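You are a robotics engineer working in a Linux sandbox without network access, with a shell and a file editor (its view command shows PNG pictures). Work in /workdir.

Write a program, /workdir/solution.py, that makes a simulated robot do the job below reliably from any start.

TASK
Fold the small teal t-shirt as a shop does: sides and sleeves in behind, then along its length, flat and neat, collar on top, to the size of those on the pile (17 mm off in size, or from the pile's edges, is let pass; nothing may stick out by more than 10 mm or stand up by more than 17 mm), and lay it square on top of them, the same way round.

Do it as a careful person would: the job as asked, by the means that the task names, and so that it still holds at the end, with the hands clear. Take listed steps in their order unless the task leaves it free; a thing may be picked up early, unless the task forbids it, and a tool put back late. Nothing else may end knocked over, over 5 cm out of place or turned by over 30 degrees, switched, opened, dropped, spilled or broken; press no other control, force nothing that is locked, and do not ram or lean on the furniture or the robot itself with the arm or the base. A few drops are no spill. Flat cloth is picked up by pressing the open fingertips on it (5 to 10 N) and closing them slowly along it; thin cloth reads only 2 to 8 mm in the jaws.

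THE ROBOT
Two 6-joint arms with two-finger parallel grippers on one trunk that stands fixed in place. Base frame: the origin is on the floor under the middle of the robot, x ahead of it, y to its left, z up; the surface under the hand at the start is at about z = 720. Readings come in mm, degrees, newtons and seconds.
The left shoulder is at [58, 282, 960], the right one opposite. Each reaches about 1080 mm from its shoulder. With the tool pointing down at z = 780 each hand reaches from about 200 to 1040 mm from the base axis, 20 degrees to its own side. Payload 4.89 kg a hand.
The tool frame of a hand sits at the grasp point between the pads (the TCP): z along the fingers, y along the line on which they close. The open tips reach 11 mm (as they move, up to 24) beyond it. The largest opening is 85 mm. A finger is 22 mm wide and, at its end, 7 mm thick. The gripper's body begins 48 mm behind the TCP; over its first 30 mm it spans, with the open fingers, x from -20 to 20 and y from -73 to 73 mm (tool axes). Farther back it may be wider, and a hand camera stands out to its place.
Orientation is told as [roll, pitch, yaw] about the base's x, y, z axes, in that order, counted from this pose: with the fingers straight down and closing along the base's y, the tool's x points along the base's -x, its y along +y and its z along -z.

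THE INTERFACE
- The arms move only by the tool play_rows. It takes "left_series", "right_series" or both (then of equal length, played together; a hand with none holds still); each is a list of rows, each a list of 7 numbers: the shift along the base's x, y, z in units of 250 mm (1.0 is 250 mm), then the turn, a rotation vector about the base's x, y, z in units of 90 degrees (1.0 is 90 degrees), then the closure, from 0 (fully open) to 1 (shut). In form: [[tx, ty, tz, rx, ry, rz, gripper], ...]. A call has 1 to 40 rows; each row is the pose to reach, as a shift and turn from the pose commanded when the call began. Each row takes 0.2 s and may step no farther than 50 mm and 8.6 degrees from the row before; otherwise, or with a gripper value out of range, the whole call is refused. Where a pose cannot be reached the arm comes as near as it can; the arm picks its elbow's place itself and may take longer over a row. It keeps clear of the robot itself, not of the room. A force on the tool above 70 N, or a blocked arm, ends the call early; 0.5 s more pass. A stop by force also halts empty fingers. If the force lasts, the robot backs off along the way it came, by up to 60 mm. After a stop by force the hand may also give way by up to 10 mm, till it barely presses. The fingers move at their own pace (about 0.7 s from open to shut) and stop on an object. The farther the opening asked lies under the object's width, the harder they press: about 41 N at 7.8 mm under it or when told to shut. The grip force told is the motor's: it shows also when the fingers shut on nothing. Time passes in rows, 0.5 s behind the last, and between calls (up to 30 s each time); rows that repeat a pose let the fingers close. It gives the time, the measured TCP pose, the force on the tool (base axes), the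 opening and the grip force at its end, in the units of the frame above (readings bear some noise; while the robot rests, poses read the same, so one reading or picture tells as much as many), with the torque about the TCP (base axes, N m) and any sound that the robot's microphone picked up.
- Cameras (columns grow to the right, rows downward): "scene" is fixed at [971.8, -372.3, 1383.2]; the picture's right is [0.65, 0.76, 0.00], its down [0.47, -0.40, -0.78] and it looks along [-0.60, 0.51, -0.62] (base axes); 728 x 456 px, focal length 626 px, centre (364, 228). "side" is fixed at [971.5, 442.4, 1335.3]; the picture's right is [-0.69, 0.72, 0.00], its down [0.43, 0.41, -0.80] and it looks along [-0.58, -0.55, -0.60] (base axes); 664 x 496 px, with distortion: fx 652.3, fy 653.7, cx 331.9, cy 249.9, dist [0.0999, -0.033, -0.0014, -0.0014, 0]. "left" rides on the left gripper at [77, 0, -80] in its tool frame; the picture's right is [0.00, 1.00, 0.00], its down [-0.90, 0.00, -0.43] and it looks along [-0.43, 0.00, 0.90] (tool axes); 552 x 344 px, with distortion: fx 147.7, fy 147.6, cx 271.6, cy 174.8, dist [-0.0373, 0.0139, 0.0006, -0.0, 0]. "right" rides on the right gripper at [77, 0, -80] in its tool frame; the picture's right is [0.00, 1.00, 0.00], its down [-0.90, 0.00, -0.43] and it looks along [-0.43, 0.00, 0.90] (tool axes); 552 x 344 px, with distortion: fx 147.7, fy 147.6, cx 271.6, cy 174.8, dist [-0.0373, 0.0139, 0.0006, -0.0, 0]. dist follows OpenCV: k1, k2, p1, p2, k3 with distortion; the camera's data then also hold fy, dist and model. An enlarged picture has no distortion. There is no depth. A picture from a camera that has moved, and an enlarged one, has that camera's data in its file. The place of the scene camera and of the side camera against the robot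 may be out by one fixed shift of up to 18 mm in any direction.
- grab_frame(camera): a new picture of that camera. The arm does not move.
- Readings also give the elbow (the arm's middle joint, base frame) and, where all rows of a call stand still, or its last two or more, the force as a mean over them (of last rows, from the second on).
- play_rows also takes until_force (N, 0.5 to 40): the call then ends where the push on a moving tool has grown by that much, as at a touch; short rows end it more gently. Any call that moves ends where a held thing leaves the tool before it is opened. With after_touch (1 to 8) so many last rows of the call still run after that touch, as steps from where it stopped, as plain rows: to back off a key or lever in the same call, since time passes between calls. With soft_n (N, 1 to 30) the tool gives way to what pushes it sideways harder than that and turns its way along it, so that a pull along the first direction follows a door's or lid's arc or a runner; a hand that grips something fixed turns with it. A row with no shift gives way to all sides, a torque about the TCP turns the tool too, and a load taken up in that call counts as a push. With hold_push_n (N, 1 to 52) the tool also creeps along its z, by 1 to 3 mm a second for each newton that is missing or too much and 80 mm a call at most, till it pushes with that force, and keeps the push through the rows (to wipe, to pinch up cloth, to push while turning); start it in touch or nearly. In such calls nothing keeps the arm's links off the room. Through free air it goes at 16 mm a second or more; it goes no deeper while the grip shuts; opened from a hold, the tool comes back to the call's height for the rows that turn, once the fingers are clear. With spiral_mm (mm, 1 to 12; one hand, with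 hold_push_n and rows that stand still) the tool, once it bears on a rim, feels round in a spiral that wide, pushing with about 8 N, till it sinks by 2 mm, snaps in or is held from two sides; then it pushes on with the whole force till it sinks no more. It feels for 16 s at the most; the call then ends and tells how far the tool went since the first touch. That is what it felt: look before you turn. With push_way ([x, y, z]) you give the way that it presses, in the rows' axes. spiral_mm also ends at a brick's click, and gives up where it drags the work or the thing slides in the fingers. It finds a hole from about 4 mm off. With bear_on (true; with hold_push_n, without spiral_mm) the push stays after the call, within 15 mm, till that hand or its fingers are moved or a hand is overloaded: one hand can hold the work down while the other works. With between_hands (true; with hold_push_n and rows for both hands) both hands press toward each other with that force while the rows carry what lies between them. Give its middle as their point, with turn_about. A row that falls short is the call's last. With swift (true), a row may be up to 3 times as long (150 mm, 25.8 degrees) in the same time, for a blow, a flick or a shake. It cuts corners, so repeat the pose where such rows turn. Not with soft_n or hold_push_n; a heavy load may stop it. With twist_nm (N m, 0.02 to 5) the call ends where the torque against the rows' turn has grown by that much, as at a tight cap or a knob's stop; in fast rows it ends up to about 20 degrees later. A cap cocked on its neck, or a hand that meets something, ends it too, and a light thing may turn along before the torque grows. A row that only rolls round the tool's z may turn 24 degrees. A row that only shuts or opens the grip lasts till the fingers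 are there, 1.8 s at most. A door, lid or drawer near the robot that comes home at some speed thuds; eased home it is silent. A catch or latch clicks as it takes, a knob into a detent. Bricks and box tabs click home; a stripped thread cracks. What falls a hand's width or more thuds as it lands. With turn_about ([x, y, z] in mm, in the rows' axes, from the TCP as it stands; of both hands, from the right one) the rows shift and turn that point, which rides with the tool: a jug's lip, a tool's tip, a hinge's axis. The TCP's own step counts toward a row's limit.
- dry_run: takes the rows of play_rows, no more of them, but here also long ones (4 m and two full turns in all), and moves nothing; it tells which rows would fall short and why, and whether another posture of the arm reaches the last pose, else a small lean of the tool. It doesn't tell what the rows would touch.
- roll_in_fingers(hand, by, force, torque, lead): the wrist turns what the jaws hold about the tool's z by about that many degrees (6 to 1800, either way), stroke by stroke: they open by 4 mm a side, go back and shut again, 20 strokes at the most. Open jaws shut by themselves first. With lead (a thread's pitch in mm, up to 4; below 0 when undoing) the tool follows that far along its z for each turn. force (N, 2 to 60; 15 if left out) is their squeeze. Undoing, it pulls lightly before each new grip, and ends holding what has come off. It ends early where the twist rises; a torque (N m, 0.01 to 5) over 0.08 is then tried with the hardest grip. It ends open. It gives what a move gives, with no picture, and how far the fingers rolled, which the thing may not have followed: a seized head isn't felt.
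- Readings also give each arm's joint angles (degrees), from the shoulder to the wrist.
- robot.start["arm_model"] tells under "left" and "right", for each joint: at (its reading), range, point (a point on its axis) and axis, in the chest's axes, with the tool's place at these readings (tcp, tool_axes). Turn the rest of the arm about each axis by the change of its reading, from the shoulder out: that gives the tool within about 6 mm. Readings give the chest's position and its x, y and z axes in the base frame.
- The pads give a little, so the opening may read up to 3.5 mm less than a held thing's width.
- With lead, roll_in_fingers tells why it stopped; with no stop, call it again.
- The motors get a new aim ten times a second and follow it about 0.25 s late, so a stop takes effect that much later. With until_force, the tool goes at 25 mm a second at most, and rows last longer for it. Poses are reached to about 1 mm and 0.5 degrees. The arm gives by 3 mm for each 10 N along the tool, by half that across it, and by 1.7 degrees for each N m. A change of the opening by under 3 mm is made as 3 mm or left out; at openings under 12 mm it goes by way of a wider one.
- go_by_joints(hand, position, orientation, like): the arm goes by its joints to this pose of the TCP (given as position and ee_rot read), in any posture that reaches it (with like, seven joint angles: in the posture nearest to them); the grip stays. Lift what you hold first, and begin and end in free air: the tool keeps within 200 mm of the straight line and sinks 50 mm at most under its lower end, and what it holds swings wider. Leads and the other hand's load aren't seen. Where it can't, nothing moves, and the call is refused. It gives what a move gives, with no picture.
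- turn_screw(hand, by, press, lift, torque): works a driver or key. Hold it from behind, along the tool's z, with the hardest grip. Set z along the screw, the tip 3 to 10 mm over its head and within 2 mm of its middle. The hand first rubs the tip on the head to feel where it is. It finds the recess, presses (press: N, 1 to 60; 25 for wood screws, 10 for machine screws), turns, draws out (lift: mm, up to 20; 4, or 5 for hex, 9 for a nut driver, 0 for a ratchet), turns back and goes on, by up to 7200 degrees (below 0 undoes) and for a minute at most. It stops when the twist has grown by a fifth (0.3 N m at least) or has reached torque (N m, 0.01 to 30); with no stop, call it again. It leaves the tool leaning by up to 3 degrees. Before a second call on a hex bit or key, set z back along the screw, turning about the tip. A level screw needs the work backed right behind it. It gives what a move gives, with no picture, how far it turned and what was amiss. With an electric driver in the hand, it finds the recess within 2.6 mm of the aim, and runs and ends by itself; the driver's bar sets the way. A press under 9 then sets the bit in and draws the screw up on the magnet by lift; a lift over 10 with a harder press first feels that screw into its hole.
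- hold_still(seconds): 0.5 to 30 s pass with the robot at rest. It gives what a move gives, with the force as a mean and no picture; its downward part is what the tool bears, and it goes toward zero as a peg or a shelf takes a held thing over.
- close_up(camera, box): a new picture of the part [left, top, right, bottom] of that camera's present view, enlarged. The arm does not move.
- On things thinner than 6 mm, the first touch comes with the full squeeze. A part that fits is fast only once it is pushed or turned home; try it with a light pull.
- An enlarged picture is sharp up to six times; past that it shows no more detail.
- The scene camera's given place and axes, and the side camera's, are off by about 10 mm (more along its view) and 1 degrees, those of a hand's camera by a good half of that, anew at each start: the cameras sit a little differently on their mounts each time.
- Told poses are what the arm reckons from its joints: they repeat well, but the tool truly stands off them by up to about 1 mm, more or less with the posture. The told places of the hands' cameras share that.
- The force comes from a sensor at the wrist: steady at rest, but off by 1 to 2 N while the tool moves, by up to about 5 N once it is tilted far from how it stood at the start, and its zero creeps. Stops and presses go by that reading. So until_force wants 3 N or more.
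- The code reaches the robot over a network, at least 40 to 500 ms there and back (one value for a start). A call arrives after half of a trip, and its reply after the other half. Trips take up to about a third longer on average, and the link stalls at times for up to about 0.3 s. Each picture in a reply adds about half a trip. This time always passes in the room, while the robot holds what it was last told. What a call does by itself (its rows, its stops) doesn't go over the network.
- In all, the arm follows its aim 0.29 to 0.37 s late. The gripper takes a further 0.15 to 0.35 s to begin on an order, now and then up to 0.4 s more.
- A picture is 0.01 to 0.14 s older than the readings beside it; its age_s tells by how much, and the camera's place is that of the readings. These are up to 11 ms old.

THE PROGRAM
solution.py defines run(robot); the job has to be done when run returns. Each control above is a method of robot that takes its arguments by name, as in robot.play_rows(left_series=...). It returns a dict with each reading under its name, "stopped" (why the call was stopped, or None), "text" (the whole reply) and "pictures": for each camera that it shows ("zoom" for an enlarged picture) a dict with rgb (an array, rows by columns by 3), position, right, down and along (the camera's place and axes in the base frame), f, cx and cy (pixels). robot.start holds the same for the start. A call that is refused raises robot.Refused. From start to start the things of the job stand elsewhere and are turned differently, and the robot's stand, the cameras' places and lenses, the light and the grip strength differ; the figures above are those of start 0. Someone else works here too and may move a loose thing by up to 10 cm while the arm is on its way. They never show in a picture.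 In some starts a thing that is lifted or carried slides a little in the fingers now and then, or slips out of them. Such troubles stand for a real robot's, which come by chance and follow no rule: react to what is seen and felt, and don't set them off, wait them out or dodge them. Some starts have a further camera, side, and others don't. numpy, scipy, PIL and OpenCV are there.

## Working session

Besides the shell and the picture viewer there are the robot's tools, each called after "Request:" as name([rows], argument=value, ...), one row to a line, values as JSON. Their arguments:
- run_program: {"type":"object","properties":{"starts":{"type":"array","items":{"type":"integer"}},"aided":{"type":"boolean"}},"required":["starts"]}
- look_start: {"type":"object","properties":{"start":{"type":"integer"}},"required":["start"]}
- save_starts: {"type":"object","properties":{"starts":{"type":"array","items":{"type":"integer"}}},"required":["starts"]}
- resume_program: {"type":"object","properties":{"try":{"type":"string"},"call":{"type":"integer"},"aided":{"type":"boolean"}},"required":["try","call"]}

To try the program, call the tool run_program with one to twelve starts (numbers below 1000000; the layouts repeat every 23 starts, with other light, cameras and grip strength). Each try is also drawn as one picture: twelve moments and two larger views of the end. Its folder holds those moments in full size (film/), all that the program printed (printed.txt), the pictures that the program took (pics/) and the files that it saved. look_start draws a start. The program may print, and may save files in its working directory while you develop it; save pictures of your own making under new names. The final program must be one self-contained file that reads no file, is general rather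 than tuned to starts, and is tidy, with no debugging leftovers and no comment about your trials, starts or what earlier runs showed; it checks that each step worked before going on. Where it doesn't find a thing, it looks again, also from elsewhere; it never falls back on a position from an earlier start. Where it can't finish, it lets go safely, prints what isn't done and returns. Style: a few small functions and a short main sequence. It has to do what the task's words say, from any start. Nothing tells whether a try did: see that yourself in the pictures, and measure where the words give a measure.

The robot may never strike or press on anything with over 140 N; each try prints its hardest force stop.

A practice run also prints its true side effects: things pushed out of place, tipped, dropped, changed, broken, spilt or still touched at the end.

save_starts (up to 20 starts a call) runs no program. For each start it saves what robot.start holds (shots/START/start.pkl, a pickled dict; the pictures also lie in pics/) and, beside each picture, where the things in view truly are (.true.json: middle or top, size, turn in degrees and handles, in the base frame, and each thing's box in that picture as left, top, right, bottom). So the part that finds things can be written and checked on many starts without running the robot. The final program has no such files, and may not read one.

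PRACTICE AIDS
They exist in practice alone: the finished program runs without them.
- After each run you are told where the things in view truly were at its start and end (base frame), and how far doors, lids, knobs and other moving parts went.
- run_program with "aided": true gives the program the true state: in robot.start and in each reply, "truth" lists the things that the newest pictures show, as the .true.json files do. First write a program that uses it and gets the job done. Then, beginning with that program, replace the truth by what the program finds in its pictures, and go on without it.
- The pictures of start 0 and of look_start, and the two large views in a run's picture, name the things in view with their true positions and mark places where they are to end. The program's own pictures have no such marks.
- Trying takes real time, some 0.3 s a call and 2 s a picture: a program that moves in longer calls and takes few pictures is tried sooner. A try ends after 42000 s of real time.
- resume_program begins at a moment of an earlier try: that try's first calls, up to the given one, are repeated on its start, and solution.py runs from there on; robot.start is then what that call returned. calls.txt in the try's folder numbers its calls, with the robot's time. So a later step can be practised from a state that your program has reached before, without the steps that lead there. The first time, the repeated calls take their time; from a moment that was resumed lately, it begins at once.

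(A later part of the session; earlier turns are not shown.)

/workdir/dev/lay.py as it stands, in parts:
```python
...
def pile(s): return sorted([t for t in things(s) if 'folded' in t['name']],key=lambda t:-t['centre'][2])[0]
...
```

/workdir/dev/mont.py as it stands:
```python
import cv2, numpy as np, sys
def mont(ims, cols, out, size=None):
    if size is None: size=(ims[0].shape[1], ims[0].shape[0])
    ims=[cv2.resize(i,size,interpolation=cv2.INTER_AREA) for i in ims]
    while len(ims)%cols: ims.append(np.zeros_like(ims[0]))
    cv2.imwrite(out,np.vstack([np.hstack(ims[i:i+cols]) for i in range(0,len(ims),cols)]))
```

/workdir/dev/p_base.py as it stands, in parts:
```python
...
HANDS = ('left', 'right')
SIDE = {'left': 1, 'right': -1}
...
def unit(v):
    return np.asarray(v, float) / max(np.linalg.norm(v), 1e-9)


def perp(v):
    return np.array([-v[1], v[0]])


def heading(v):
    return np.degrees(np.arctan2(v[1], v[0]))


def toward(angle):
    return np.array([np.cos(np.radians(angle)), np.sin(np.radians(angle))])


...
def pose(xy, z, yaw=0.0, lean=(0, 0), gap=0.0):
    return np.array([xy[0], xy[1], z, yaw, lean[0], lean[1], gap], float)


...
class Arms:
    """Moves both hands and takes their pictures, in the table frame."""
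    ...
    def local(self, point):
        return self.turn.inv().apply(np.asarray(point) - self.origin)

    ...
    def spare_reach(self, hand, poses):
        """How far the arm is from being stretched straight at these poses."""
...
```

```bash
cd /workdir/dev; cat p_act.py; cat tail.py; cat mk.sh
```

```text
# ---------------------------------------------------------------- looking

def parked(hand):
    return pose((250, 320 * SIDE[hand]), 300, gap=OPEN)


def with_others_parked(arms, ways):
    """The ways, with one more for each hand that is neither in them nor holding cloth."""
    legs = len(next(iter(ways.values())))
    idle = {hand: [arms.raised(hand, 90)] + [parked(hand)] * (legs - 1) for hand in HANDS if arms.at[hand][6] > 0}
    return {**idle, **ways}


def view_from(arms, hand, spot):
    arms.move(with_others_parked(arms, {hand: [arms.raised(hand, 90), spot, spot]}))
    return arms.picture(hand)


def look(arms, centre, hand=None, z=6, height=385):
    """The shirt's points, seen from above a place; from further ones too, till all of it is in view."""
    for shift in [(0, 0), (-120, 0), (120, 0), (0, -150), (0, 150)]:
        spot = pose(np.add(centre, shift), height, gap=OPEN)
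        eye = hand or max(HANDS, key=lambda h: arms.spare_reach(h, spot)[0])
        points = shirt_points(arms, view_from(arms, eye, spot), z)
        if points is not None:
            return points
    raise Failed('the teal shirt is nowhere to be seen')


def first_look(arms):
    """Sets the table frame roughly, with the heap straight ahead; returns the heap's place."""
    pictures = [dict(arms.robot.start['pictures'][hand], hand=hand) for hand in HANDS]
    for yaw, lean in [(0, -20), (0, 20), (60, 0), (-60, 0), (0, 0)]:
        patches = [shirt_points(arms, p, 25, centre=(600, 0), half=(500, 800)) for p in pictures]
        if any(patch is not None for patch in patches):
            heap = np.vstack([patch for patch in patches if patch is not None]).mean(0)
            edge = find_edge(arms, pictures, heap)
            if edge:
                arms.shift_frame(*edge)
                return np.array([np.linalg.norm(heap - edge[0]), 0])
        arms.move({hand: [pose(arms.at[hand], 385, yaw, (lean, 0), OPEN)] * 2 for hand in HANDS})
        pictures += [arms.picture(hand) for hand in HANDS]
    raise Failed("the shirt and the table's edge were not found")


def survey(arms):
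    """Calibrates the cameras and sets the table frame; returns the heap's place, the pile's box and its height."""
    heap = first_look(arms)
    pictures = []
    for x, y, z, yaw, lean in [(-60, 215, 385, 0, 0), (0, 190, 330, -75, 0), (0, 230, 260, 0, 14), (0, 250, 340, 65, 0)]:
        arms.move({hand: [pose(heap + (x, y * SIDE[hand]), z, yaw * SIDE[hand], (lean, 0), OPEN)] * 2 for hand in HANDS})
        pictures += [arms.picture(hand) for hand in HANDS]
    calibrate(arms, pictures)
    edge = find_edge(arms, pictures, heap)
    if edge:
        arms.shift_frame(*edge)
    found = find_pile(arms, pictures)
    for x, y, yaw in [(220, -280, 0), (260, -280, 50), (260, -240, -50)]:
        if not found:
            pictures.append(view_from(arms, 'right', pose((x, y), 400, yaw, gap=OPEN)))
            found = find_pile(arms, pictures)
    if not found:
        raise Failed('the pile was not found')
    pile, height = found
    pile_side = pile.centre[1] + (abs(pile.axis[0]) * pile.width + abs(pile.axis[1]) * pile.length) / 2
    leftmost = left_bound(arms, pictures[:8:2], 200) - SPAN / 2 - 25
    between_arms = (arms.base['left'][1] + arms.base['right'][1]) / 2
    lane = min(max(between_arms, pile_side + SPAN / 2 + 30), leftmost)
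    arms.shift_frame((0, lane), 0)
    return heap - (0, lane), pile._replace(centre=pile.centre - (0, lane)), height


# ---------------------------------------------------------------- handling cloth

def over_edge(arms, hand, grip, depth, gap):
    """The pose with the open fingertips on the table, one of them `depth` inside the cloth's edge."""
    target = pose(grip.edge - grip.outward * (depth - gap / 2), np.interp(gap, [30, 47], [1.6, 0.5]),
                  jaw_yaw(grip.outward, grip.yaw), grip.lean, gap)
    return arms.leaned(hand, target, perp(grip.outward), 16)[0]


def seen_closely(arms, hand, grip):
    """The grip, set on the cloth's edge as the hovering hand sees it."""
    points = shirt_points(arms, arms.picture(hand), centre=grip.edge, half=(70, 70), res=1.0)
    if points is not None:
        ahead = (points - grip.edge)[np.abs((points - grip.edge) @ perp(grip.outward)) < 4] @ grip.outward
        if len(ahead) and abs(ahead.max()) < 30:
            return grip._replace(edge=grip.edge + grip.outward * ahead.max())
    return grip


def pinch(arms, grips, depth, gap=32, refine=True, force=7):
    """Presses the open fingertips across the cloth's edge, shuts them and lifts a little; retries a miss."""
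    for deeper in (0, 5, 10):
        hover = {hand: over_edge(arms, hand, grip, depth, gap) + pose((0, 0), 110) for hand, grip in grips.items()}
        arms.move(with_others_parked(arms, {hand: [arms.raised(hand, 90), spot, spot] for hand, spot in hover.items()}))
        down = {hand: over_edge(arms, hand, seen_closely(arms, hand, grip) if refine else grip, depth + deeper, gap + deeper)
                for hand, grip in grips.items()}
        arms.move({hand: [spot + pose((0, 0), 18), spot, spot] for hand, spot in down.items()}, step=[48, 11, 48])
        ease = {hand: np.clip((arms.push(hand) - force) * 0.33, -2.5, 3) for hand in grips}
        arms.move({hand: [arms.shifted(hand, up=up), arms.shifted(hand, up=up, gap=0), arms.shifted(hand, up=16, gap=0)]
                   for hand, up in ease.items()})
        grips = {hand: grip for hand, grip in grips.items() if not arms.holds(hand)}
        if not grips:
            return
    raise Failed('the cloth could not be pinched')


def let_go(arms, onward, gap=30):
    """Opens the hands and draws them off the cloth, each along its own way."""
    arms.move({hand: [arms.shifted(hand, gap=gap), arms.shifted(hand, way * 25, 12, gap), arms.shifted(hand, way * 30, 70, gap)]
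               for hand, way in onward.items()})


def carry(arms, ways, step=48):
    """Moves hands that hold cloth, and checks that they got there and still hold it."""
    if not arms.move(ways, step) or not all(arms.holds(hand) for hand in ways):
        raise Failed('the cloth slipped or the arm was stopped')


def hang_and_lay(arms, span, end, yaws):
    """Lifts the shirt clear, pulls it taut and drags it in over the table's edge; returns how far short it ended."""
    def abreast(*stations):
        return {hand: [pose((x, SIDE[hand] * span / 2), z, yaws[hand], (lean, 0)) for x, z, lean in stations]
                for hand in HANDS}

    carry(arms, {hand: [arms.raised(hand, 110), *way] for hand, way in abreast((0, 450, 0)).items()})
    arms.move({hand: [arms.shifted(hand, LEFT * SIDE[hand] * 75)] for hand in HANDS}, step=5, until_force=3)
    span = arms.at['left'][1] - arms.at['right'][1] - 8
    last = end
    while not all(arms.reaches(hand, way[0], 36) for hand, way in abreast((last, 8, -15)).items()):
        last -= 10
    for out, low in [(-80, 110), (-70, 190), (-50, 260), (-10, 320), (50, 340)]:
        dip = [(out - 10, 380, 0), (out, low, 0), (out + 10 + low, 40, -15)]
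        if arms.can_move(abreast(*dip)):
            break
    carry(arms, abreast(*dip, (last, 8, -15)))
    return end - last


def drag_on(arms, distance):
    """Finishes a lay that one arm cannot reach to: the other drags by the middle of the leading edge."""
    hand = max(HANDS, key=lambda h: arms.spare_reach(h, pose(arms.at[h], 0))[0])
    let_go(arms, {hand: AHEAD}, 44)
    points = look(arms, (arms.at[hand][0] - 60, SIDE[hand] * 120), hand)
    pinch(arms, {hand: Grip(extreme(points[np.abs(points[:, 1]) < 8], AHEAD), AHEAD, -90 * SIDE[hand])}, 22, 36)
    let_go(arms, {OTHER[hand]: AHEAD}, 44)
    carry(arms, {hand: [pose(arms.at[hand][:2] + AHEAD * distance, 8, arms.at[hand][3], (-15, 0))]})
    let_go(arms, {hand: AHEAD}, 44)


def lay_out(arms, span, end, yaws):
    short = hang_and_lay(arms, span, end, yaws)
    if short > 45:
        drag_on(arms, short)
    else:
        let_go(arms, {hand: AHEAD for hand in HANDS}, 44)


def turn_over(arms, targets, lean, height):
    """Carries the held edges over in an arc and lets go, the fingers pointing back along the cloth."""
    reach = max(np.linalg.norm(target[:2] - arms.at[hand][:2]) for hand, target in targets.items())
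    share = np.linspace(0, 1, int(reach / 35) + 3)[1:, None]
    onward = {hand: unit(target[:2] - arms.at[hand][:2]) for hand, target in targets.items()}
    ways = {}
    for hand, target in targets.items():
        shift = target + pose((0, 0), 0, 0, -lean * onward[hand]) - arms.at[hand]
        ways[hand] = list(arms.at[hand] + shift * (share / 2 + (1 - np.cos(np.pi * share)) / 4)
                          + pose((0, 0), height - 16) * np.abs(np.sin(np.pi * share)) ** 0.6)
    carry(arms, ways)
    let_go(arms, onward)


# ---------------------------------------------------------------- spreading

def take_heap(arms, points):
    """Pinches the two tips of the shirt that lie farthest apart, and returns the distance between the hands."""
    hull = cv2.convexHull(points.astype(np.float32))[:, 0]
    tips = sorted(max(combinations(hull, 2), key=lambda pair: np.linalg.norm(pair[0] - pair[1])), key=lambda tip: -tip[1])
    across = -perp(unit(tips[0] - tips[1]))
    grips = {}
    for hand, tip, inset in zip(HANDS, tips, (20, 28)):
        middle = tip + inset * unit(points[np.linalg.norm(points - tip, axis=1) < 55].mean(0) - tip)
        grips[hand] = Grip(middle, across, heading(across) - 90 * SIDE[hand], perp(across) * -8 * SIDE[hand])
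    pinch(arms, grips, 22.5, 45, refine=False)
    return np.linalg.norm(arms.at['left'][:2] - arms.at['right'][:2])


def open_up(arms, points):
    """Shakes the heap out by its tips, then by its sleeves, so that it lies open with the hem near."""
    facing = {hand: -90 * SIDE[hand] for hand in HANDS}
    hang_and_lay(arms, take_heap(arms, points), 400, facing)
    held = arms.at['left'][:2]
    let_go(arms, {'left': AHEAD}, 44)
    points = look(arms, (held[0] - 170, held[1] + 30), 'left')
    distance = np.linalg.norm(points - held, axis=1)
    sleeve = extreme(points[(distance > 130) & (distance < 205)], unit((-0.3, 1)))
    pinch(arms, {'left': Grip(sleeve + AHEAD * 12, LEFT, 0)}, 28, 40)
    lay_out(arms, 330, 400, facing)


def hem_corners(points, outward):
    """The corners of the edge that faces this way, by the side they lie on."""
    return {hand: extreme(points, outward + LEFT * SIDE[hand] * 0.8) for hand in HANDS}


def turn_by_hem(arms, points):
    """Takes each near hem corner with the opposite hand and lays the shirt out again, collar near."""
    corners = hem_corners(points, -AHEAD)
    outward = perp(unit(corners['left'] - corners['right']))
    first = max(HANDS, key=lambda h: arms.spare_reach(h, pose(corners[h] + AHEAD * 250, 0))[0]
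                + arms.spare_reach(OTHER[h], pose(corners[h], 0))[0])
    second, side = OTHER[first], SIDE[first]
    inward = perp(outward) * -side
    pinch(arms, {first: Grip(corners[second] + inward * 16, outward, -90 * side)}, TUNE['hem_depth'])
    start = arms.at[first]
    carry(arms, {first: [pose(corners[first] + toward(heading(-inward) + side * angle) * radius, z, start[3] + side * angle)
                         for angle, radius, z in [(12, 265, 70), (45, 230, 130), (85, 230, 120)]]})
    near = shirt_points(arms, view_from(arms, second, pose(corners[first], 150, -90 * side, gap=32)),
                        centre=corners[first], half=(90, 90), res=1.0)
    corner = corners[first] if near is None else extreme(near, outward + inward * 0.6)
    pinch(arms, {second: Grip(corner - inward * 16, outward, -90 * side)}, TUNE['hem_depth'])
    middle = (arms.at[first][:2] + arms.at[second][:2]) / 2
    carry(arms, {hand: [pose(middle + toward(side * angle) * 115 * (1 if hand == first else -1), z, side * yaw)
                        for angle, z, yaw in [(0, 200, 0 if hand == first else -40), (45, 380, 45), (90, 450, 90)]]
                 for hand in HANDS})
    lay_out(arms, 240, 440, dict.fromkeys(HANDS, 90 * side))


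# ---------------------------------------------------------------- folding

def body_box(points):
    """The flat shirt's box, its axis from the middle of the hem end to the middle of the collar."""
    box = fit_box(points, -AHEAD, (0.1, 0.5))
    stations = np.array([-0.3 * box.length, box.length / 2 - 20])
    middle = profile(points, box.centre, box.axis, stations).mean(1)
    slope = np.diff(middle)[0] / np.diff(stations)[0]
    return box._replace(centre=box.centre + perp(box.axis) * (middle[0] - slope * stations[0]),
                        axis=unit(box.axis + slope * perp(box.axis)))


def mirrored(point, crease, normal):
    return point - 2 * ((point - crease) @ normal) * normal


def sleeve_tip(points, body, outward):
    return extreme(points[(points - body.centre) @ body.axis > 0.05 * body.length], outward)


def fold_side(arms, points, body, hand, width, z):
    """Turns one side over, first near the hem, then by its sleeve."""
    outward = -perp(body.axis) * SIDE[hand]
    crease = body.centre + outward * width / 2
    station = TUNE['station'] - body.length / 2
    bound = profile(points, body.centre, body.axis, [station])[0, int(hand == 'right')]
    edge, tip = body.centre + body.axis * station + perp(body.axis) * bound, sleeve_tip(points, body, outward)
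    pinch(arms, {hand: Grip(edge, outward, 0)}, TUNE['edge_depth'])
    target = mirrored(edge - outward * TUNE['edge_depth'], crease + outward * TUNE['edge_roll'], outward) + body.axis * TUNE['edge_slack']
    turn_over(arms, {hand: pose(target, 14, arms.at[hand][3])}, TUNE['edge_lean'], TUNE['edge_arc'])
    moved = sleeve_tip(look(arms, body.centre, hand), body, outward)
    pinch(arms, {hand: Grip(moved, outward, 0)}, TUNE['sleeve_depth'])
    target = mirrored(tip - outward * TUNE['sleeve_depth'], crease + outward * TUNE['roll'], outward)
    turn_over(arms, {hand: pose(target, z, arms.at[hand][3])}, TUNE['sleeve_lean'], TUNE['arc'])


def fold_length(arms, points, pile):
    """Turns the collar end over onto the hem, after drawing the strip near enough for both arms."""
    strip = fit_box(points, -AHEAD)
    grips = {}
    for hand in HANDS:
        outward = -perp(strip.axis) * SIDE[hand]
        across = (points - strip.centre) @ outward
        bound = across[(points - strip.centre) @ strip.axis > strip.length / 2 - 50].max()
        grips[hand] = Grip(extreme(points[np.abs(across - bound + 17) < 3], strip.axis), strip.axis, -90 * SIDE[hand], -6 * outward)
    pinch(arms, grips, TUNE['shoulder_depth'], force=TUNE['shoulder_force'])
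    crease = strip.centre + strip.axis * (strip.length / 2 - pile.length - TUNE['loop'])
    targets = {hand: pose(arms.at[hand][:2] - 2 * ((arms.at[hand][:2] - crease) @ strip.axis - TUNE['loop2']) * strip.axis,
                          20, arms.at[hand][3], (0, -6 * SIDE[hand])) for hand in HANDS}
    abreast = pile.centre[0] + (strip.centre[1] - pile.centre[1]) * np.tan(np.radians(-heading(pile.axis))) * 0.6
    back = max(0, crease[0] + pile.length / 2 - max(abreast, 150))
    while not all(arms.reaches(hand, target + pose(strip.axis * back, 0), 22) for hand, target in targets.items()):
        back += 10
    back = min(back, crease[0] - 20, arms.at['left'][0] - arms.base['left'][0] - 280) if back > 25 else 0
    if back:
        carry(arms, {hand: [arms.shifted(hand, strip.axis * back)] for hand in HANDS}, 30)
    turn_over(arms, {hand: target + pose(strip.axis * back, 0) for hand, target in targets.items()}, TUNE['length_lean'], TUNE['length_arc'])
    return crease + strip.axis * (back - pile.length / 2), -strip.axis


# ---------------------------------------------------------------- stacking

def find_pile_again(arms, pile, height):
    for shift in [(0, 50), (-90, 90), (90, 90)]:
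        found = pile_points(arms, view_from(arms, 'right', pose(pile.centre + shift, 380, gap=OPEN)), height - 14)
        if found:
            return pile_box(*found)
    raise Failed('the pile was not found again')


def towing_path(start, goal, lead):
    """Poses (point and way) of a hitch `lead` ahead of a trailer's axle, from one pose of the axle to another."""
    (first, way_a), (last, way_b) = start, goal
    bend_end = last - way_b * 70
    third = np.linalg.norm(bend_end - first) / 3
    knots = np.array([first, first + way_a * third, bend_end - way_b * third, bend_end])
    t = np.linspace(0, 1, 9)[:, None]
    axle = np.hstack([(1 - t) ** 3, 3 * t * (1 - t) ** 2, 3 * t * t * (1 - t), t ** 3]) @ knots
    ways = [unit(way) for way in np.hstack([(1 - t) ** 2, 2 * t * (1 - t), t * t]) @ np.diff(knots, axis=0)]
    return [(point + way * lead, way) for point, way in zip([*axle[1:], last - way_b * 35, last], [*ways[1:], way_b, way_b])]


def stack(arms, packet, pile, height):
    """Tows the folded shirt by the middle of its side up onto the pile."""
    outward, onward = -perp(packet.axis), -perp(pile.axis)
    pinch(arms, {'right': Grip(packet.centre + outward * packet.width / 2 - packet.axis * TUNE['hitch'], outward, 0)},
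          TUNE['side_depth'], TUNE['side_gap'])
    held = arms.at['right'][:2] - packet.centre
    goal = pile.centre + pile.axis * (held @ packet.axis) + onward * (packet.width / 2 - TUNE['side_depth'] + TUNE['over'])
    way = []
    for point, ahead in towing_path((arms.at['right'][:2] - outward * 160, outward), (goal - onward * 160, onward), 160):
        to_go = np.linalg.norm(goal - point)
        z = np.interp(to_go, [0, 60, 140, 260, 400], [height + 18, height + 30, height + 55, height + 62, 55])
        way.append(pose(point, z, heading(ahead) + 90, onward * np.interp(to_go, [0, 150], [TUNE['wall'], 0])))
    carry(arms, {'right': way}, 25)
    arms.picture('right')
    arms.move({'right': [arms.shifted('right', up=-TUNE['settle'])]}, step=5, until_force=3)
    let_go(arms, {'right': onward * TUNE['wipe']}, TUNE['open'])


def run(robot):
    arms = Arms(robot)
    heap, pile, height = survey(arms)
    open_up(arms, look(arms, heap, z=8, height=330))
    turn_by_hem(arms, look(arms, (220, 0)))
    points = look(arms, (240, 0))
    body = body_box(points)
    fold_side(arms, points, body, 'left', pile.width, 14)
    points = look(arms, (240, 0))
    fold_side(arms, points, body, 'right', pile.width, 20)
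    place, axis = fold_length(arms, look(arms, (240, 0), z=10), pile)
    pile = find_pile_again(arms, pile, height)
    packet = fit_box(look(arms, place, 'right', z=16, height=300), axis)
    stack(arms, packet, pile, height)
    look(arms, pile.centre + (0, 50), 'right', z=height + 12, height=360)


# ================================================================ dev only
import time, json, traceback, inspect
TUNE = dict(arc=110, hem_depth=19, sleeve_depth=21, roll=3, station=70, edge_depth=19, edge_roll=1, edge_slack=8, edge_lean=25, edge_arc=50,
            sleeve_lean=45, length_lean=12, length_arc=70, shoulder_force=11, shoulder_depth=20, loop=11, loop2=5, hitch=10,
            side_depth=32, side_gap=46, over=12, wall=16, settle=15, wipe=0.6, open=36)
VARIANTS = {}
#VARIANTS#
_T0 = time.time()
_ARMS = []


def note(*a):
    with open('log.txt', 'a') as f:
        print(*a, file=f)


class Spy:
    def __init__(s, robot):
        s.r, s.start, s.Refused, s.n, s.last = robot, robot.start, robot.Refused, 0, None
        s.truth(robot.start)

    def truth(s, r):
        for t in r.get('truth', []) or []:
            if 'teal' in t['name'] and _ARMS:
                L = lambda p: np.round(_ARMS[0].local(p)).astype(int).tolist()
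                line = f"      T {[L(p) for p in t.get('own_corners', [])]} neck {L(t['neck']) if 'neck' in t else None} open {t.get('lies_open')} top {t.get('top_z')}"
                if line != s.last:
                    note(line)
                s.last = line

    def __getattr__(s, name):
        def call(**k):
            r = getattr(s.r, name)(**k)
            s.n += 1
            who = '>'.join(f.function for f in inspect.stack()[1:7][::-1] if f.function not in ('g', '<lambda>', 'carried', 'laid', 'turned', 'move', 'run', '_run', 'carry', 'picture', '<module>', '<listcomp>', '<dictcomp>'))
            if name == 'play_rows':
                a = _ARMS[0]
                keep = a.reading, dict(a.at)
                a.reading = r
                out = []
                for h in HANDS:
                    if h + '_series' in k:
                        a.resync(h)
                        out.append(f"{h[0]}{np.round(a.at[h][:6]).astype(int).tolist()} F{r[h + '_force']} w{r[h + '_grip_width']}".replace(', ', ' '))
                a.reading, a.at = keep
                note(f"{s.n} [{time.time() - _T0:.0f}s t={r['t']:.1f}] {who}", *out, (r['stopped'] or '')[:60],
                     [l[:150] for l in r['text'].split('\n') if 'short' in l] or '')
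            elif name == 'dry_run':
                note(s.n, 'dry', r['text'][:130])
            else:
                note(s.n, name, k.get('camera'), who)
            s.truth(r)
            return r
        return call


_init, _run = Arms.__init__, run


def _spy_init(s, robot):
    _ARMS[:] = [s]
    _init(s, robot)


Arms.__init__ = _spy_init
_shift = Arms.shift_frame


def _spy_shift(s, *a):
    _shift(s, *a)
    note('FRAME', json.dumps([s.origin.round(1).tolist(), round(float(s.turn.as_rotvec(degrees=True)[2]), 2),
                              {h: m.round(2).tolist() for h, m in s.mount.items()}]))


Arms.shift_frame = _spy_shift


def _tell(name):
    f = globals()[name]

    def g(*a, **k):
        r = f(*a, **k)
        with np.printoptions(precision=2, suppress=True):
            note('   =', name, str(r).replace('array', '').replace('np.float64', '')[:260])
        return r
    globals()[name] = g


for _n in ('survey', 'body_box', 'find_pile_again', 'fold_length', 'hem_corners', 'seen_closely', 'hang_and_lay'):
    _tell(_n)


def _shot():
    r = _ARMS[0].robot
    r.grab_frame(camera='side' if 'side' in r.start['pictures'] else 'scene')


_can = Arms.can_move


def _spy_can(s, ways):
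    if s.at['left'][2] > 400 and getattr(s, 'shot', None) is not s.reading:
        s.shot = s.reading
        _shot()
    return _can(s, ways)


Arms.can_move = _spy_can


def run(robot):
    key = tuple(round(x) for h in HANDS for x in robot.start[h + '_position'])
    TUNE.update(VARIANTS.get(key, {}))
    note('KEY', key, TUNE)
    try:
        globals().get('experiment', _run)(Spy(robot))
    except Exception:
        note(traceback.format_exc())


def resumed(robot, frame):
    """Arms for a resumed try."""
    robot.start = dict(robot.start, pictures={h: dict(f=147.7, cx=271.6, cy=174.8) for h in HANDS + ('side',)})
    arms = Arms(robot)
    arms.mount = {h: np.array(m) for h, m in frame[2].items()}
    arms.shift_frame(frame[0][:2], frame[1])
    for h in HANDS:
        w = robot.start[h + '_grip_width']
        arms.at[h][6] = 0 if w < 15 else min(w, OPEN)
    return arms
#!/bin/bash
cd /workdir/dev; python3 - $1 <<'P'
import pickle,os,sys
V={}
if os.path.exists('variants.py'): exec(open('variants.py').read())
K={}
for n,v in V.items():
    s=pickle.load(open(f'/workdir/shots/{n}/start.pkl','rb')); k=tuple(round(x) for h in('left','right') for x in s[h+'_position']); assert k not in K,n; K[k]=v
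open('../solution.py','w').write(open('p_base.py').read()+open('p_act.py').read()+open('tail.py').read().replace('#VARIANTS#','VARIANTS = %r'%K)+(open(sys.argv[1]).read() if sys.argv[1:] else ''))
P
python3 -m py_compile ../solution.py && echo built
```

```bash
cd /workdir/dev; cat mock2.py; cat lk.py; cat lg.sh; cat sh.py; ls /workdir /workdir/runs | head -80
```

```text
import sys,os,pickle,numpy as np,cv2,importlib.util
from scipy.spatial.transform import Rotation as Rot
import lay
os.chdir('/tmp')
class Refused(Exception): pass
SD={'left':1,'right':-1}
def links(hand,tcp,M):
    back=M[:,2]; s=SD[hand]; base=np.array([60,420*s,960.]); wrist=tcp+242*back; d=wrist-base
    a=np.arctan2(d[1],d[0])+s*np.arcsin(min(1,134/np.hypot(d[0],d[1])))
    f=np.array([np.cos(a),np.sin(a),0]); across=np.array([-np.sin(a),np.cos(a),0]); link=np.cross(across,back); link/=np.linalg.norm(link)
    w2=wrist-100*link; w1=w2+s*127*across; u,v=(w1-base)@f,w1[2]-960; D=np.hypot(u,v)
    b=np.arctan2(v,u)+np.arccos(np.clip((425**2+D*D-392**2)/(2*425*D),-1,1)); el=base+425*(np.cos(b)*f+[0,0,np.sin(b)]); inn=-s*across
    j6=np.degrees(np.arctan2(-link@M[:,1],link@M[:,0]))
    return [(base+138*inn,el+138*inn),(el,el+160*inn),(el+7*inn,w1),(w1,w2+20*inn),(w2-20*link,wrist),(wrist+20*back,tcp+100*back),(tcp+100*back,tcp+20*back),(tcp+100*back,tcp+85*back-80*M[:,0])],817-D,j6,D
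RAD=np.array([62,66,52,50,48,45,28,18])
def pts(L): t=np.linspace(0,1,10)[:,None]; return np.array([a+(b-a)*t for a,b in L])
class Mock:
    Refused=Refused
    def __init__(s,n):
        s.n=n; s.start=pickle.load(open(f'/workdir/shots/{n%23}/start.pkl','rb')); s.t=0; s.k=0; s.warn=[]
        s.p={h:np.array(s.start[h+'_position'],float) for h in SD}; s.R={h:Rot.from_euler('xyz',s.start[h+'_ee_rot'],degrees=True) for h in SD}; s.g={h:0 for h in SD}
    def rep(s,text=''):
        r={'t':s.t,'stopped':None,'text':text,'pictures':{'zoom':{}}}
        for h in s.p: r.update({h+'_position':s.p[h].tolist(),h+'_ee_rot':s.R[h].as_euler('xyz',degrees=True).tolist(),h+'_force':[0,0,5],h+'_grip_width':round(max(3,85*(1-s.g[h])),1)})
        return r
    def go(s,S,dry,kw):
        p0=dict(s.p); R0=dict(s.R); p=dict(p0); R=dict(R0); n=len(next(iter(S.values()))); W={}
        assert n<=40 and all(len(v)==n for v in S.values())
        def w(k,v,i): W[k]=min(W.get(k,(1e9,)),(round(v),i))
        for i in range(n if 'until_force' not in kw else min(n,5)):
            for h,v in S.items():
                q=p0[h]+np.array(v[i][:3])*250; Q=Rot.from_rotvec(np.array(v[i][3:6])*np.pi/2)*R0[h]
                if np.linalg.norm(q-p[h])>50 or np.degrees((Q*R[h].inv()).magnitude())>8.6 or not 0<=v[i][6]<=1: w('REFUSED',0,i)
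                p[h],R[h]=q,Q
                if not dry: s.g[h]=v[i][6]
            L={h:links(h,p[h],R[h].as_matrix()) for h in SD}; P={h:pts(L[h][0]) for h in SD}
            for h in S:
                if L[h][1]<1: w('short '+h,L[h][1],i)
                if L[h][3]<125: w('short near '+h,L[h][3],i)
                if abs(L[h][2])>172: w('J6 '+h,-abs(L[h][2]),i)
                T=lay.toT(s.n,P[h]); c=np.where(T[...,0]>385-RAD[:,None],T[...,1]+560-RAD[:,None],1e3)
                if c.min()<20: w(f'wall {h} {c.min(1).argmin()}',c.min(),i)
                c=P[h][3:,:,0]-130-RAD[3:,None]+1e3*(np.abs(P[h][3:,:,1])>300)
                if c.min()<20: w('chest '+h,c.min(),i)
            D=np.linalg.norm(P['left'][:,None,:,None]-P['right'][None,:,None,:],axis=4).min((2,3))-RAD[:,None]-RAD[None]
            if D.min()<18: w('arms%d%d'%np.unravel_index(D.argmin(),D.shape),D.min(),i)
        if not dry:
            s.p,s.R=p,R; s.t+=n*.2+.5
            if W:
                import inspect
                s.warn.append((s.k,'>'.join(f.function for f in inspect.stack()[3:8][::-1] if f.function not in('move','carry','run','_run','g','call','<lambda>','carried','laid','turned')),W))
        return W
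    def play_rows(s,left_series=None,right_series=None,**kw):
        s.k+=1; s.go({h:v for h,v in(('left',left_series),('right',right_series)) if v},False,kw); return dict(s.rep(),stopped='force' if 'until_force' in kw else None)
    def dry_run(s,left_series=None,right_series=None):
        s.k+=1; W=s.go({h:v for h,v in(('left',left_series),('right',right_series)) if v},True,{})
        return s.rep('short' if any(k.startswith(('short','chest')) or k.startswith('arms') and v[0]<5 for k,v in W.items()) else '')
    def close_up(s,camera,box): s.k+=1; return s.rep()
    def grab_frame(s,camera): s.k+=1; return s.rep()
    def hold_still(s,seconds): s.k+=1; return s.rep()
OUT=np.array([(158,0),(158,250),(198,242),(243,325),(125,385),(50,425),(0,415)],float); OUT=np.vstack([OUT,(OUT*[-1,1])[::-1][1:]])
def fill(poly,res=2):
    lo=poly.min(0)-4; m=np.zeros(((np.ptp(poly,axis=0)+8)/res).astype(int)[::-1],np.uint8); cv2.fillPoly(m,[((poly-lo)/res).round().astype(np.int32)],1)
    return np.argwhere(m)[:,::-1]*res+lo
TPL=fill(OUT)
def setup(n):
    spec=importlib.util.spec_from_file_location('sol','/workdir/solution.py'); S=importlib.util.module_from_spec(spec); spec.loader.exec_module(S)
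    m=Mock(n); hp=lay.heap(n); pl=lay.pile(n); st={'pts':fill(np.array(hp['corners'])[:,:2]),'lays':0}
    A=lambda:S._ARMS[0]
    loc=lambda p:A().local(np.c_[p,np.zeros(len(p))])[:,:2]
    glo=lambda p:(A().turn.apply(np.c_[p,np.zeros(len(p))])+A().origin)[:,:2]
    def shirt_points(arms,picture,z=6,centre=(250,0),half=(480,640),res=2):
        p=loc(st['pts']); p=p[(np.abs(p-centre)<half).all(1)]; return p if len(p)>50 else None
    def find_edge(arms,pictures,heap):
        h=lay.toT(n,glo(heap[None])[0]); e=loc(np.array([lay.fromT(n,(430,h[1])),lay.fromT(n,(530,h[1]))])); return e[0],S.heading(e[1]-e[0])
    def pile():
        c=loc(np.array([pl['centre'][:2],pl['centre'][:2]+S.toward(pl['yaw']+90)])); ax=c[1]-c[0]; return S.Box(c[0],ax*np.sign(ax[0]),229,189)
    S.shirt_points=shirt_points; S.find_edge=find_edge; S.calibrate=lambda *a:None; S.find_pile=lambda *a:(pile(),62); S.pile_points=lambda *a:[1]; S.pile_box=lambda *a:pile()
    S.left_bound=lambda arms,*a:loc(np.array([lay.fromT(n,(600,404))]))[0,1]
    def wrap(name,f):
        g0=getattr(S,name); setattr(S,name,lambda *a,**k:f(g0,*a,**k))
    def laid(f,arms,*a,**k):
        r=f(arms,*a,**k); st['lays']+=1; x=arms.at['left'][0]
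        st['pts']=glo(np.c_[x+15-TPL[:,1],TPL[:,0]] if abs(arms.at['left'][3]-arms.at['right'][3])<90 else np.c_[x-390+TPL[:,1],TPL[:,0]]); return r
    wrap('hang_and_lay',laid)
    def dragged(f,arms,d): r=f(arms,d); st['pts']=glo(loc(st['pts'])+[d,0]); return r
    wrap('drag_on',dragged)
    def carried(f,arms,ways,*a,**k):
        import inspect
        h=list(ways)[0]; a0=arms.at[h][:2].copy(); r=f(arms,ways,*a,**k)
        if any(x.function=='fold_length' for x in inspect.stack()[1:3]): st['pts']=glo(loc(st['pts'])+arms.at[h][:2]-a0)
        return r
    wrap('carry',carried)
    def turned(f,arms,targets,*a,**k):
        h=list(targets)[0]; a0=arms.at[h][:2].copy(); b=targets[h][:2]; r=f(arms,targets,*a,**k); p=loc(st['pts']); nrm=S.unit(a0-b); d=(p-(a0+b)/2)@nrm
        st['pts']=glo(p-2*np.maximum(d,0)[:,None]*nrm); return r
    wrap('turn_over',turned)
    return S,m,st,loc
if __name__=='__main__':
    for n in map(int,sys.argv[1:]):
        if os.path.exists('log.txt'): os.remove('log.txt')
        S,m,st,loc=setup(n); S.run(m); log=open('log.txt').read()
        print('==',n,'t %.0f calls %d'%(m.t,m.k),'origin',lay.toT(n,S._ARMS[0].origin).round(),'packet',np.ptp(loc(st['pts']),axis=0).round(),log[log.index('Traceback'):][-500:] if 'Traceback' in log else '')
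        for w in m.warn: print('  ',*w)
import sys,re,glob,json,os
from p_base import *
from vis import load
from mont import mont
import pickle
def arms_of(d):
    L=open(d+'/log.txt').read(); o,ang,m=json.loads(re.findall(r'FRAME (.*)',L)[-1])
    a=Arms.__new__(Arms); a.origin=np.array(o); a.turn=Rotation.from_euler('z',ang,degrees=True); a.mount={h:np.array(v) for h,v in m.items()}
    return a,L
def pics(d,pat='look>view_from'):
    a,L=arms_of(d); Z=sorted(glob.glob(d+'/pics/*_zoom.png')); C=re.findall(r'^(\d+) close_up (\w+) (.*)$',L,re.M)
    Z=Z[len(Z)-len(C):]
    return a,[(int(n),who,f,h) for (n,h,who),f in zip(C,Z) if re.search(pat,who)]
def tile(a,f,h,centre=(220,0),half=(300,300),res=2,z=6,label='',step=100):
    rgb,grid=top_view(a,dict(load(f),hand=h),z,centre,half,res); g=rgb[is_teal(rgb)]
    im=np.clip(rgb*(150/np.percentile(g[:,1],70) if len(g)>50 else 1),0,255).astype(np.uint8)
    if step:
        im[np.abs((grid[:,0,0]+res/2)%step)<res,::6]=255; im[::6,np.abs((grid[0,:,1]+res/2)%step)<res]=255
    im=im[::-1,::-1,::-1].copy(); cv2.putText(im,label,(2,im.shape[0]-4),0,.4,(0,255,255)); return im
if __name__=='__main__':
    run=sys.argv[1]; idx=[int(i) for i in sys.argv[2].split(',')]; res=float(sys.argv[3]); cols=int(sys.argv[4]); S=sys.argv[5:] or sorted([d.split('start')[1] for d in glob.glob(f'../runs/{run}_start*')],key=int)
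    ims=[]
    for s in S:
        a,P=pics(f'../runs/{run}_start{s}')
        for i in idx:
            ims.append(tile(a,P[i][2],P[i][3],res=res,label=f's{s} #{P[i][0]}') if -len(P)<=i<len(P) else np.zeros((10,10,3),np.uint8))
    mont(ims,cols,'v.png',(int(600/res),)*2)
#!/bin/bash
sed 's/\[\[//;s/\]\]//;s/, / /g;s/np.float64//g' /workdir/runs/$1*/log.txt | grep -v -e close_up -e seen_closely -e KEY -e FRAME -e grab_frame -e 'view_from' -e ' dry ' | cut -c1-170
import sys
from lk import *
d=glob.glob(f'../runs/{sys.argv[1]}*')[0]; a,P=pics(d); res=float(sys.argv[2]) if sys.argv[2:] else 1.5
c=eval(sys.argv[3]) if sys.argv[3:] else (240,0); h=eval(sys.argv[4]) if sys.argv[4:] else (270,260)
mont([tile(a,p[2],p[3],c,h,res,label=f'#{p[0]}') for p in P],min(len(P),int(1500*res/2/h[1])),'v.png')
/workdir:
__pycache__
dev
pics
runs
shots
solution.py
start0

/workdir/runs:
002_start1
004_start0
005_start0
005_start2
005_start3
005_start8
007_start0
007_start115
007_start138
007_start161
007_start184
007_start207
007_start23
007_start230
007_start253
007_start46
007_start69
007_start92
008_start0
008_start115
008_start138
008_start161
008_start184
008_start207
008_start23
008_start230
008_start253
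008_start46
008_start69
008_start92
009_start0
010_start0
011_start0
012_start0
013_start0
013_start10
013_start11
013_start13
013_start15
013_start17
013_start18
013_start20
013_start4
013_start5
013_start6
013_start9
014_start0
014_start1
014_start11
014_start13
014_start15
014_start2
014_start3
014_start4
014_start5
014_start6
014_start7
014_start9
015_start0
```

```bash
cd /workdir/dev; python3 lk.py 014 3 1.6 4; cp v.png v2.png; python3 sh.py 015 1.5
```

```text
(no output)
```

View /workdir/dev/v2.png

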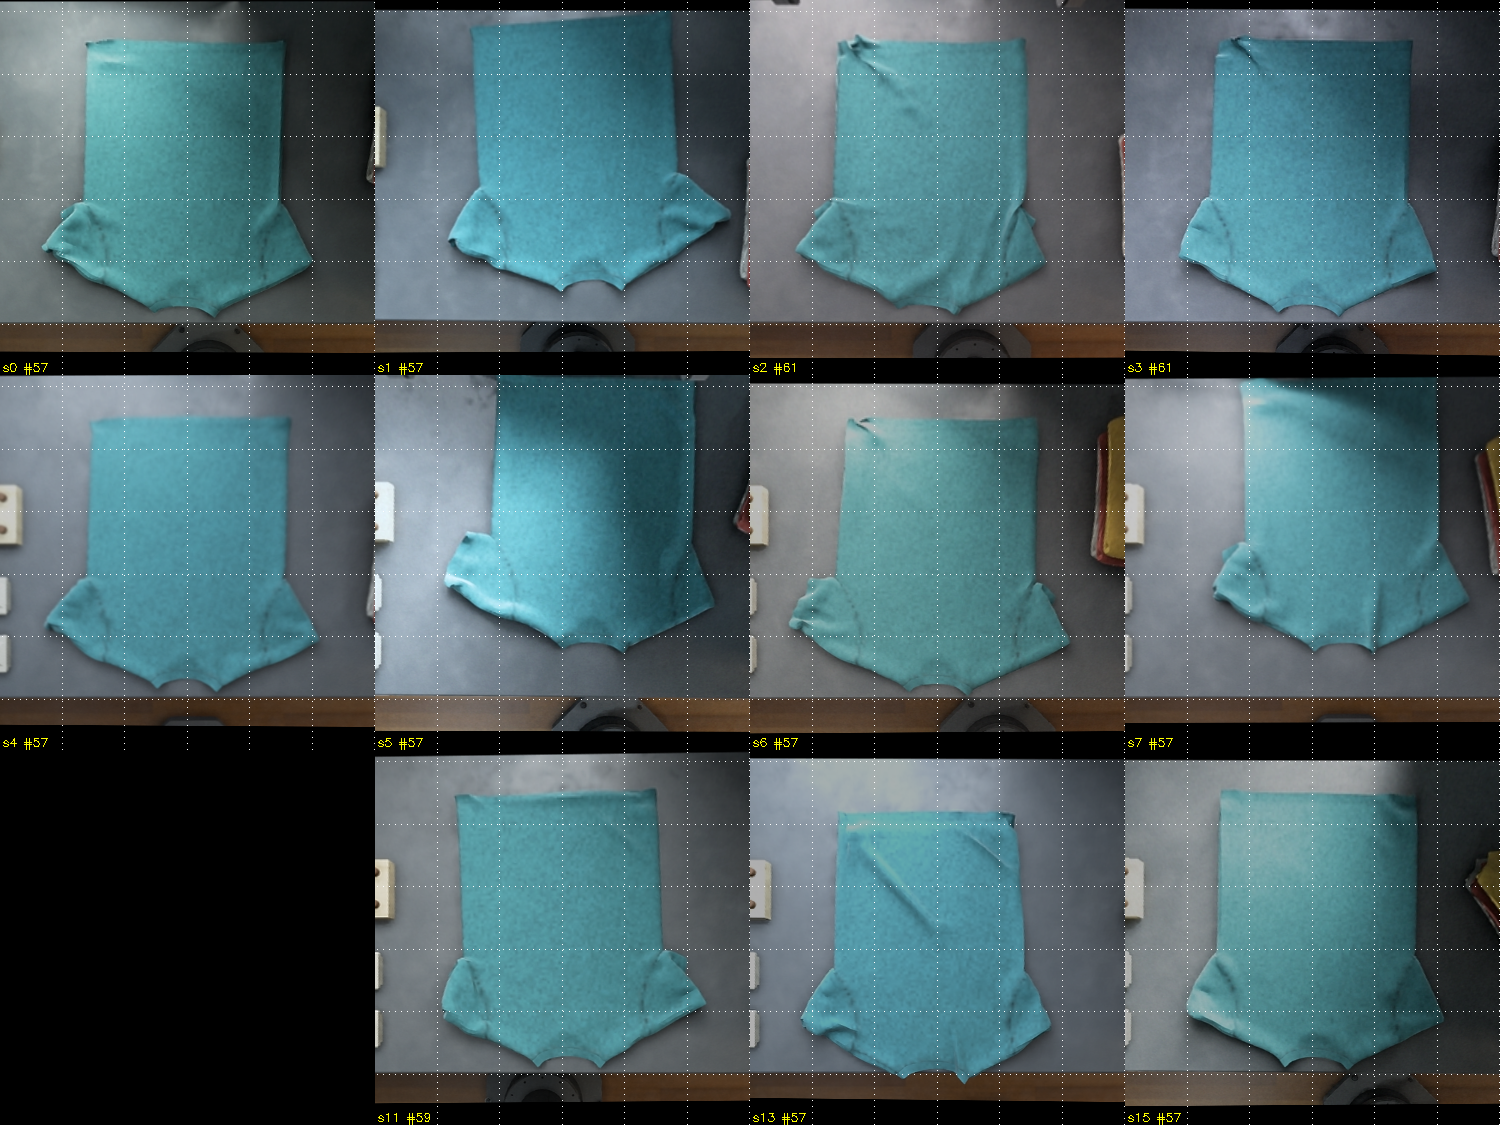

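View /workdir/dev/v.png

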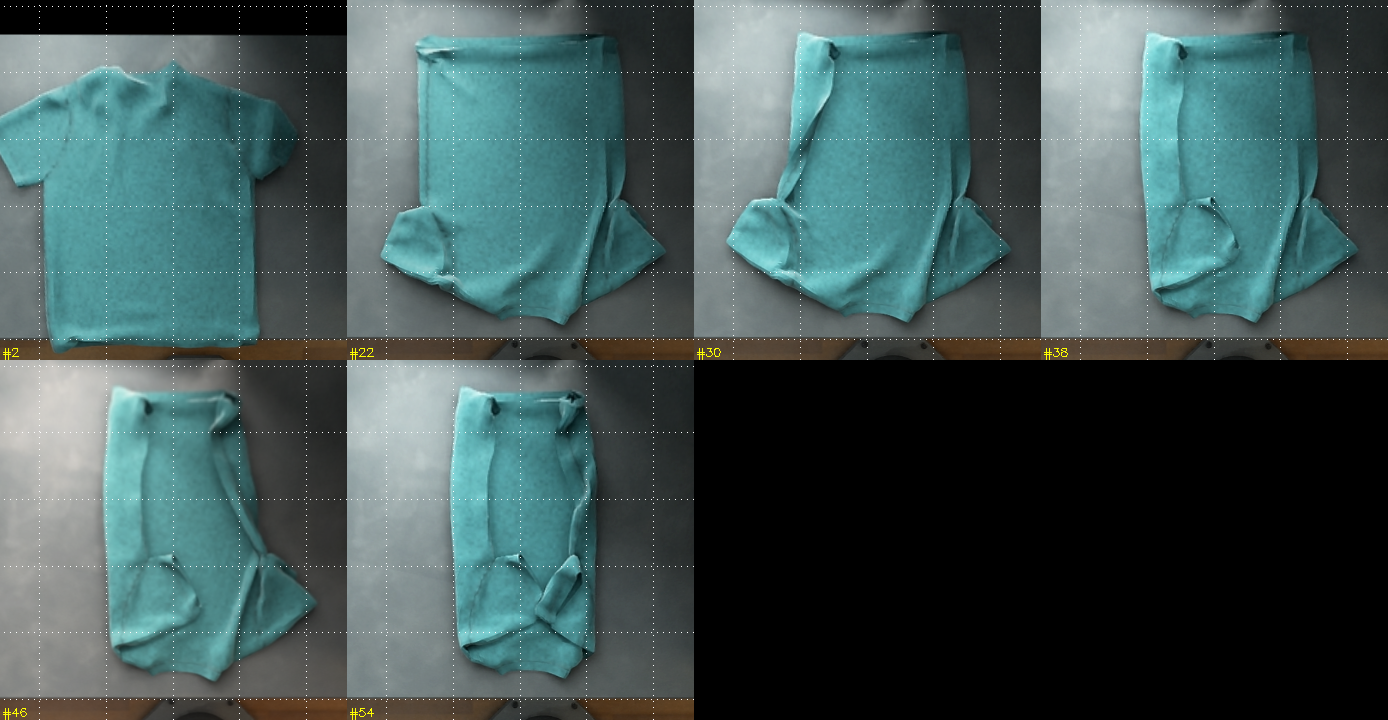

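```bash
cd /workdir/dev; cat lay.py; cat > r2.py <<'E'
from p_base import *
import lay
a=Arms.__new__(Arms); a.origin=np.array([0,0,720.]); a.turn=Rotation.identity(); a.base={h:a.local([60,420*SIDE[h],960]) for h in HANDS}
def need(h,xy,z):
    out=unit(np.array(xy)-a.base[h][:2])
    for l in range(0,91,2):
        if a.spare_reach(h,pose(xy,z,0,out*l))[0]>8: return l
    return 'X%d'%-max(a.spare_reach(h,pose(xy,z,0,out*l))[0] for l in range(0,91,2))
for n in range(23):
    p=lay.pile(n); c=np.array(p['centre'][:2]); ax=toward(p['yaw']+90); ax*=np.sign(ax[0]); L=perp(ax)
    print(n,c.round(),round(heading(ax)),'left:',[need('left',c+L*70+ax*s,z) for s,z in[(150,260),(110,280),(60,200),(0,120),(-95,80)]],'far end',need('left',c+L*70+ax*90,80),'side',need('left',c+L*80,80),'right',[need('right',c+ax*s,z) for s,z in[(150,260),(-95,80)]])
E
python3 r2.py
```

```text
import json,glob,numpy as np,pickle
SH={0:(0,0),1:(-50,-50),2:(-50,50),3:(0,0),4:(100,-100),5:(0,50),6:(0,100),7:(100,0),8:(-50,100),9:(100,150),10:(106,35),11:(-100,-200),12:(50,-50),13:(150,50),14:(-50,50),15:(0,150),16:(0,50),17:(-50,-150),18:(-35,35),19:(0,-100),20:(100,50),21:(-50,-50),22:(50,-50)}
def frameT(s):
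    s%=23; a=np.radians(-45 if s in(10,18) else 0); return np.array(SH[s],float),np.array([[np.cos(a),np.sin(a)],[-np.sin(a),np.cos(a)]])
def fromT(s,p): o,R=frameT(s); return np.asarray(p,float)@R+o
def toT(s,p): o,R=frameT(s); return (np.asarray(p,float)[...,:2]-o)@R.T
def things(s):
    T={}
    for f in glob.glob(f'/workdir/shots/{s%23}/pics/*.true.json'):
        for t in json.load(open(f))['things']: T[(t['name'],tuple(t['centre']))]=t
    return list(T.values())
def pile(s): return sorted([t for t in things(s) if 'folded' in t['name']],key=lambda t:-t['centre'][2])[0]
def heap(s): return [t for t in things(s) if 'teal' in t['name']][0]
0 [ 754. -290.] -7 left: [50, 40, 24, 10, 0] far end 28 side 8 right [0, 0]
1 [ 555. -304.] -3 left: [12, 8, 0, 0, 0] far end 0 side 0 right [0, 0]
2 [ 594. -243.] 2 left: [8, 4, 0, 0, 0] far end 0 side 0 right [0, 0]
3 [ 639. -298.] -4 left: [24, 20, 6, 0, 0] far end 6 side 0 right [0, 0]
4 [ 757. -342.] -6 left: ['X-2', 52, 34, 18, 2] far end 38 side 16 right [0, 0]
5 [ 769. -194.] -17 left: [42, 34, 18, 2, 0] far end 20 side 0 right [2, 0]
6 [ 756. -104.] -4 left: [22, 16, 2, 0, 0] far end 2 side 0 right [8, 0]
7 [ 842. -223.] 9 left: [48, 40, 26, 12, 0] far end 28 side 10 right [18, 0]
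8 [ 686. -173.] 6 left: [12, 6, 0, 0, 0] far end 0 side 0 right [0, 0]
9 [ 824. -130.] 11 left: [30, 24, 10, 0, 0] far end 10 side 0 right [20, 0]
10 [ 419. -681.] -36 left: ['X136', 'X102', 'X58', 'X12', 32] far end X94 side X12 right [0, 0]
11 [ 663. -503.] -5 left: ['X40', 'X11', 52, 34, 18] far end X7 side 32 right [0, 0]
12 [ 752. -337.] 14 left: [40, 36, 24, 14, 2] far end 24 side 10 right [0, 0]
13 [ 807. -228.] 31 left: [24, 22, 12, 4, 0] far end 10 side 2 right [10, 0]
14 [ 573. -240.] 10 left: [0, 0, 0, 0, 0] far end 0 side 0 right [0, 0]
15 [707. -79.] 33 left: [0, 0, 0, 0, 0] far end 0 side 0 right [4, 0]
16 [ 690. -203.] 20 left: [8, 4, 0, 0, 0] far end 0 side 0 right [0, 0]
17 [ 639. -384.] -27 left: [64, 46, 28, 12, 0] far end 32 side 10 right [0, 0]
18 [ 316. -627.] -44 left: ['X64', 'X28', 56, 32, 12] far end X21 side 30 right [0, 0]
19 [ 757. -414.] -3 left: ['X37', 'X6', 48, 32, 14] far end X1 side 28 right [0, 0]
20 [ 767. -172.] -12 left: [36, 28, 12, 0, 0] far end 14 side 0 right [4, 0]
21 [ 650. -293.] 0 left: [24, 18, 6, 0, 0] far end 6 side 0 right [0, 0]
22 [ 683. -360.] 13 left: [32, 28, 16, 8, 0] far end 16 side 4 right [0, 0]
```

```bash
cd /workdir/dev; for s in 0 4 3; do ./lg.sh 014_start$s/ 2>/dev/null | grep -A200 'fold_length' | grep -v '^      T' | head -32; echo; done
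```

```text
(no output)
```

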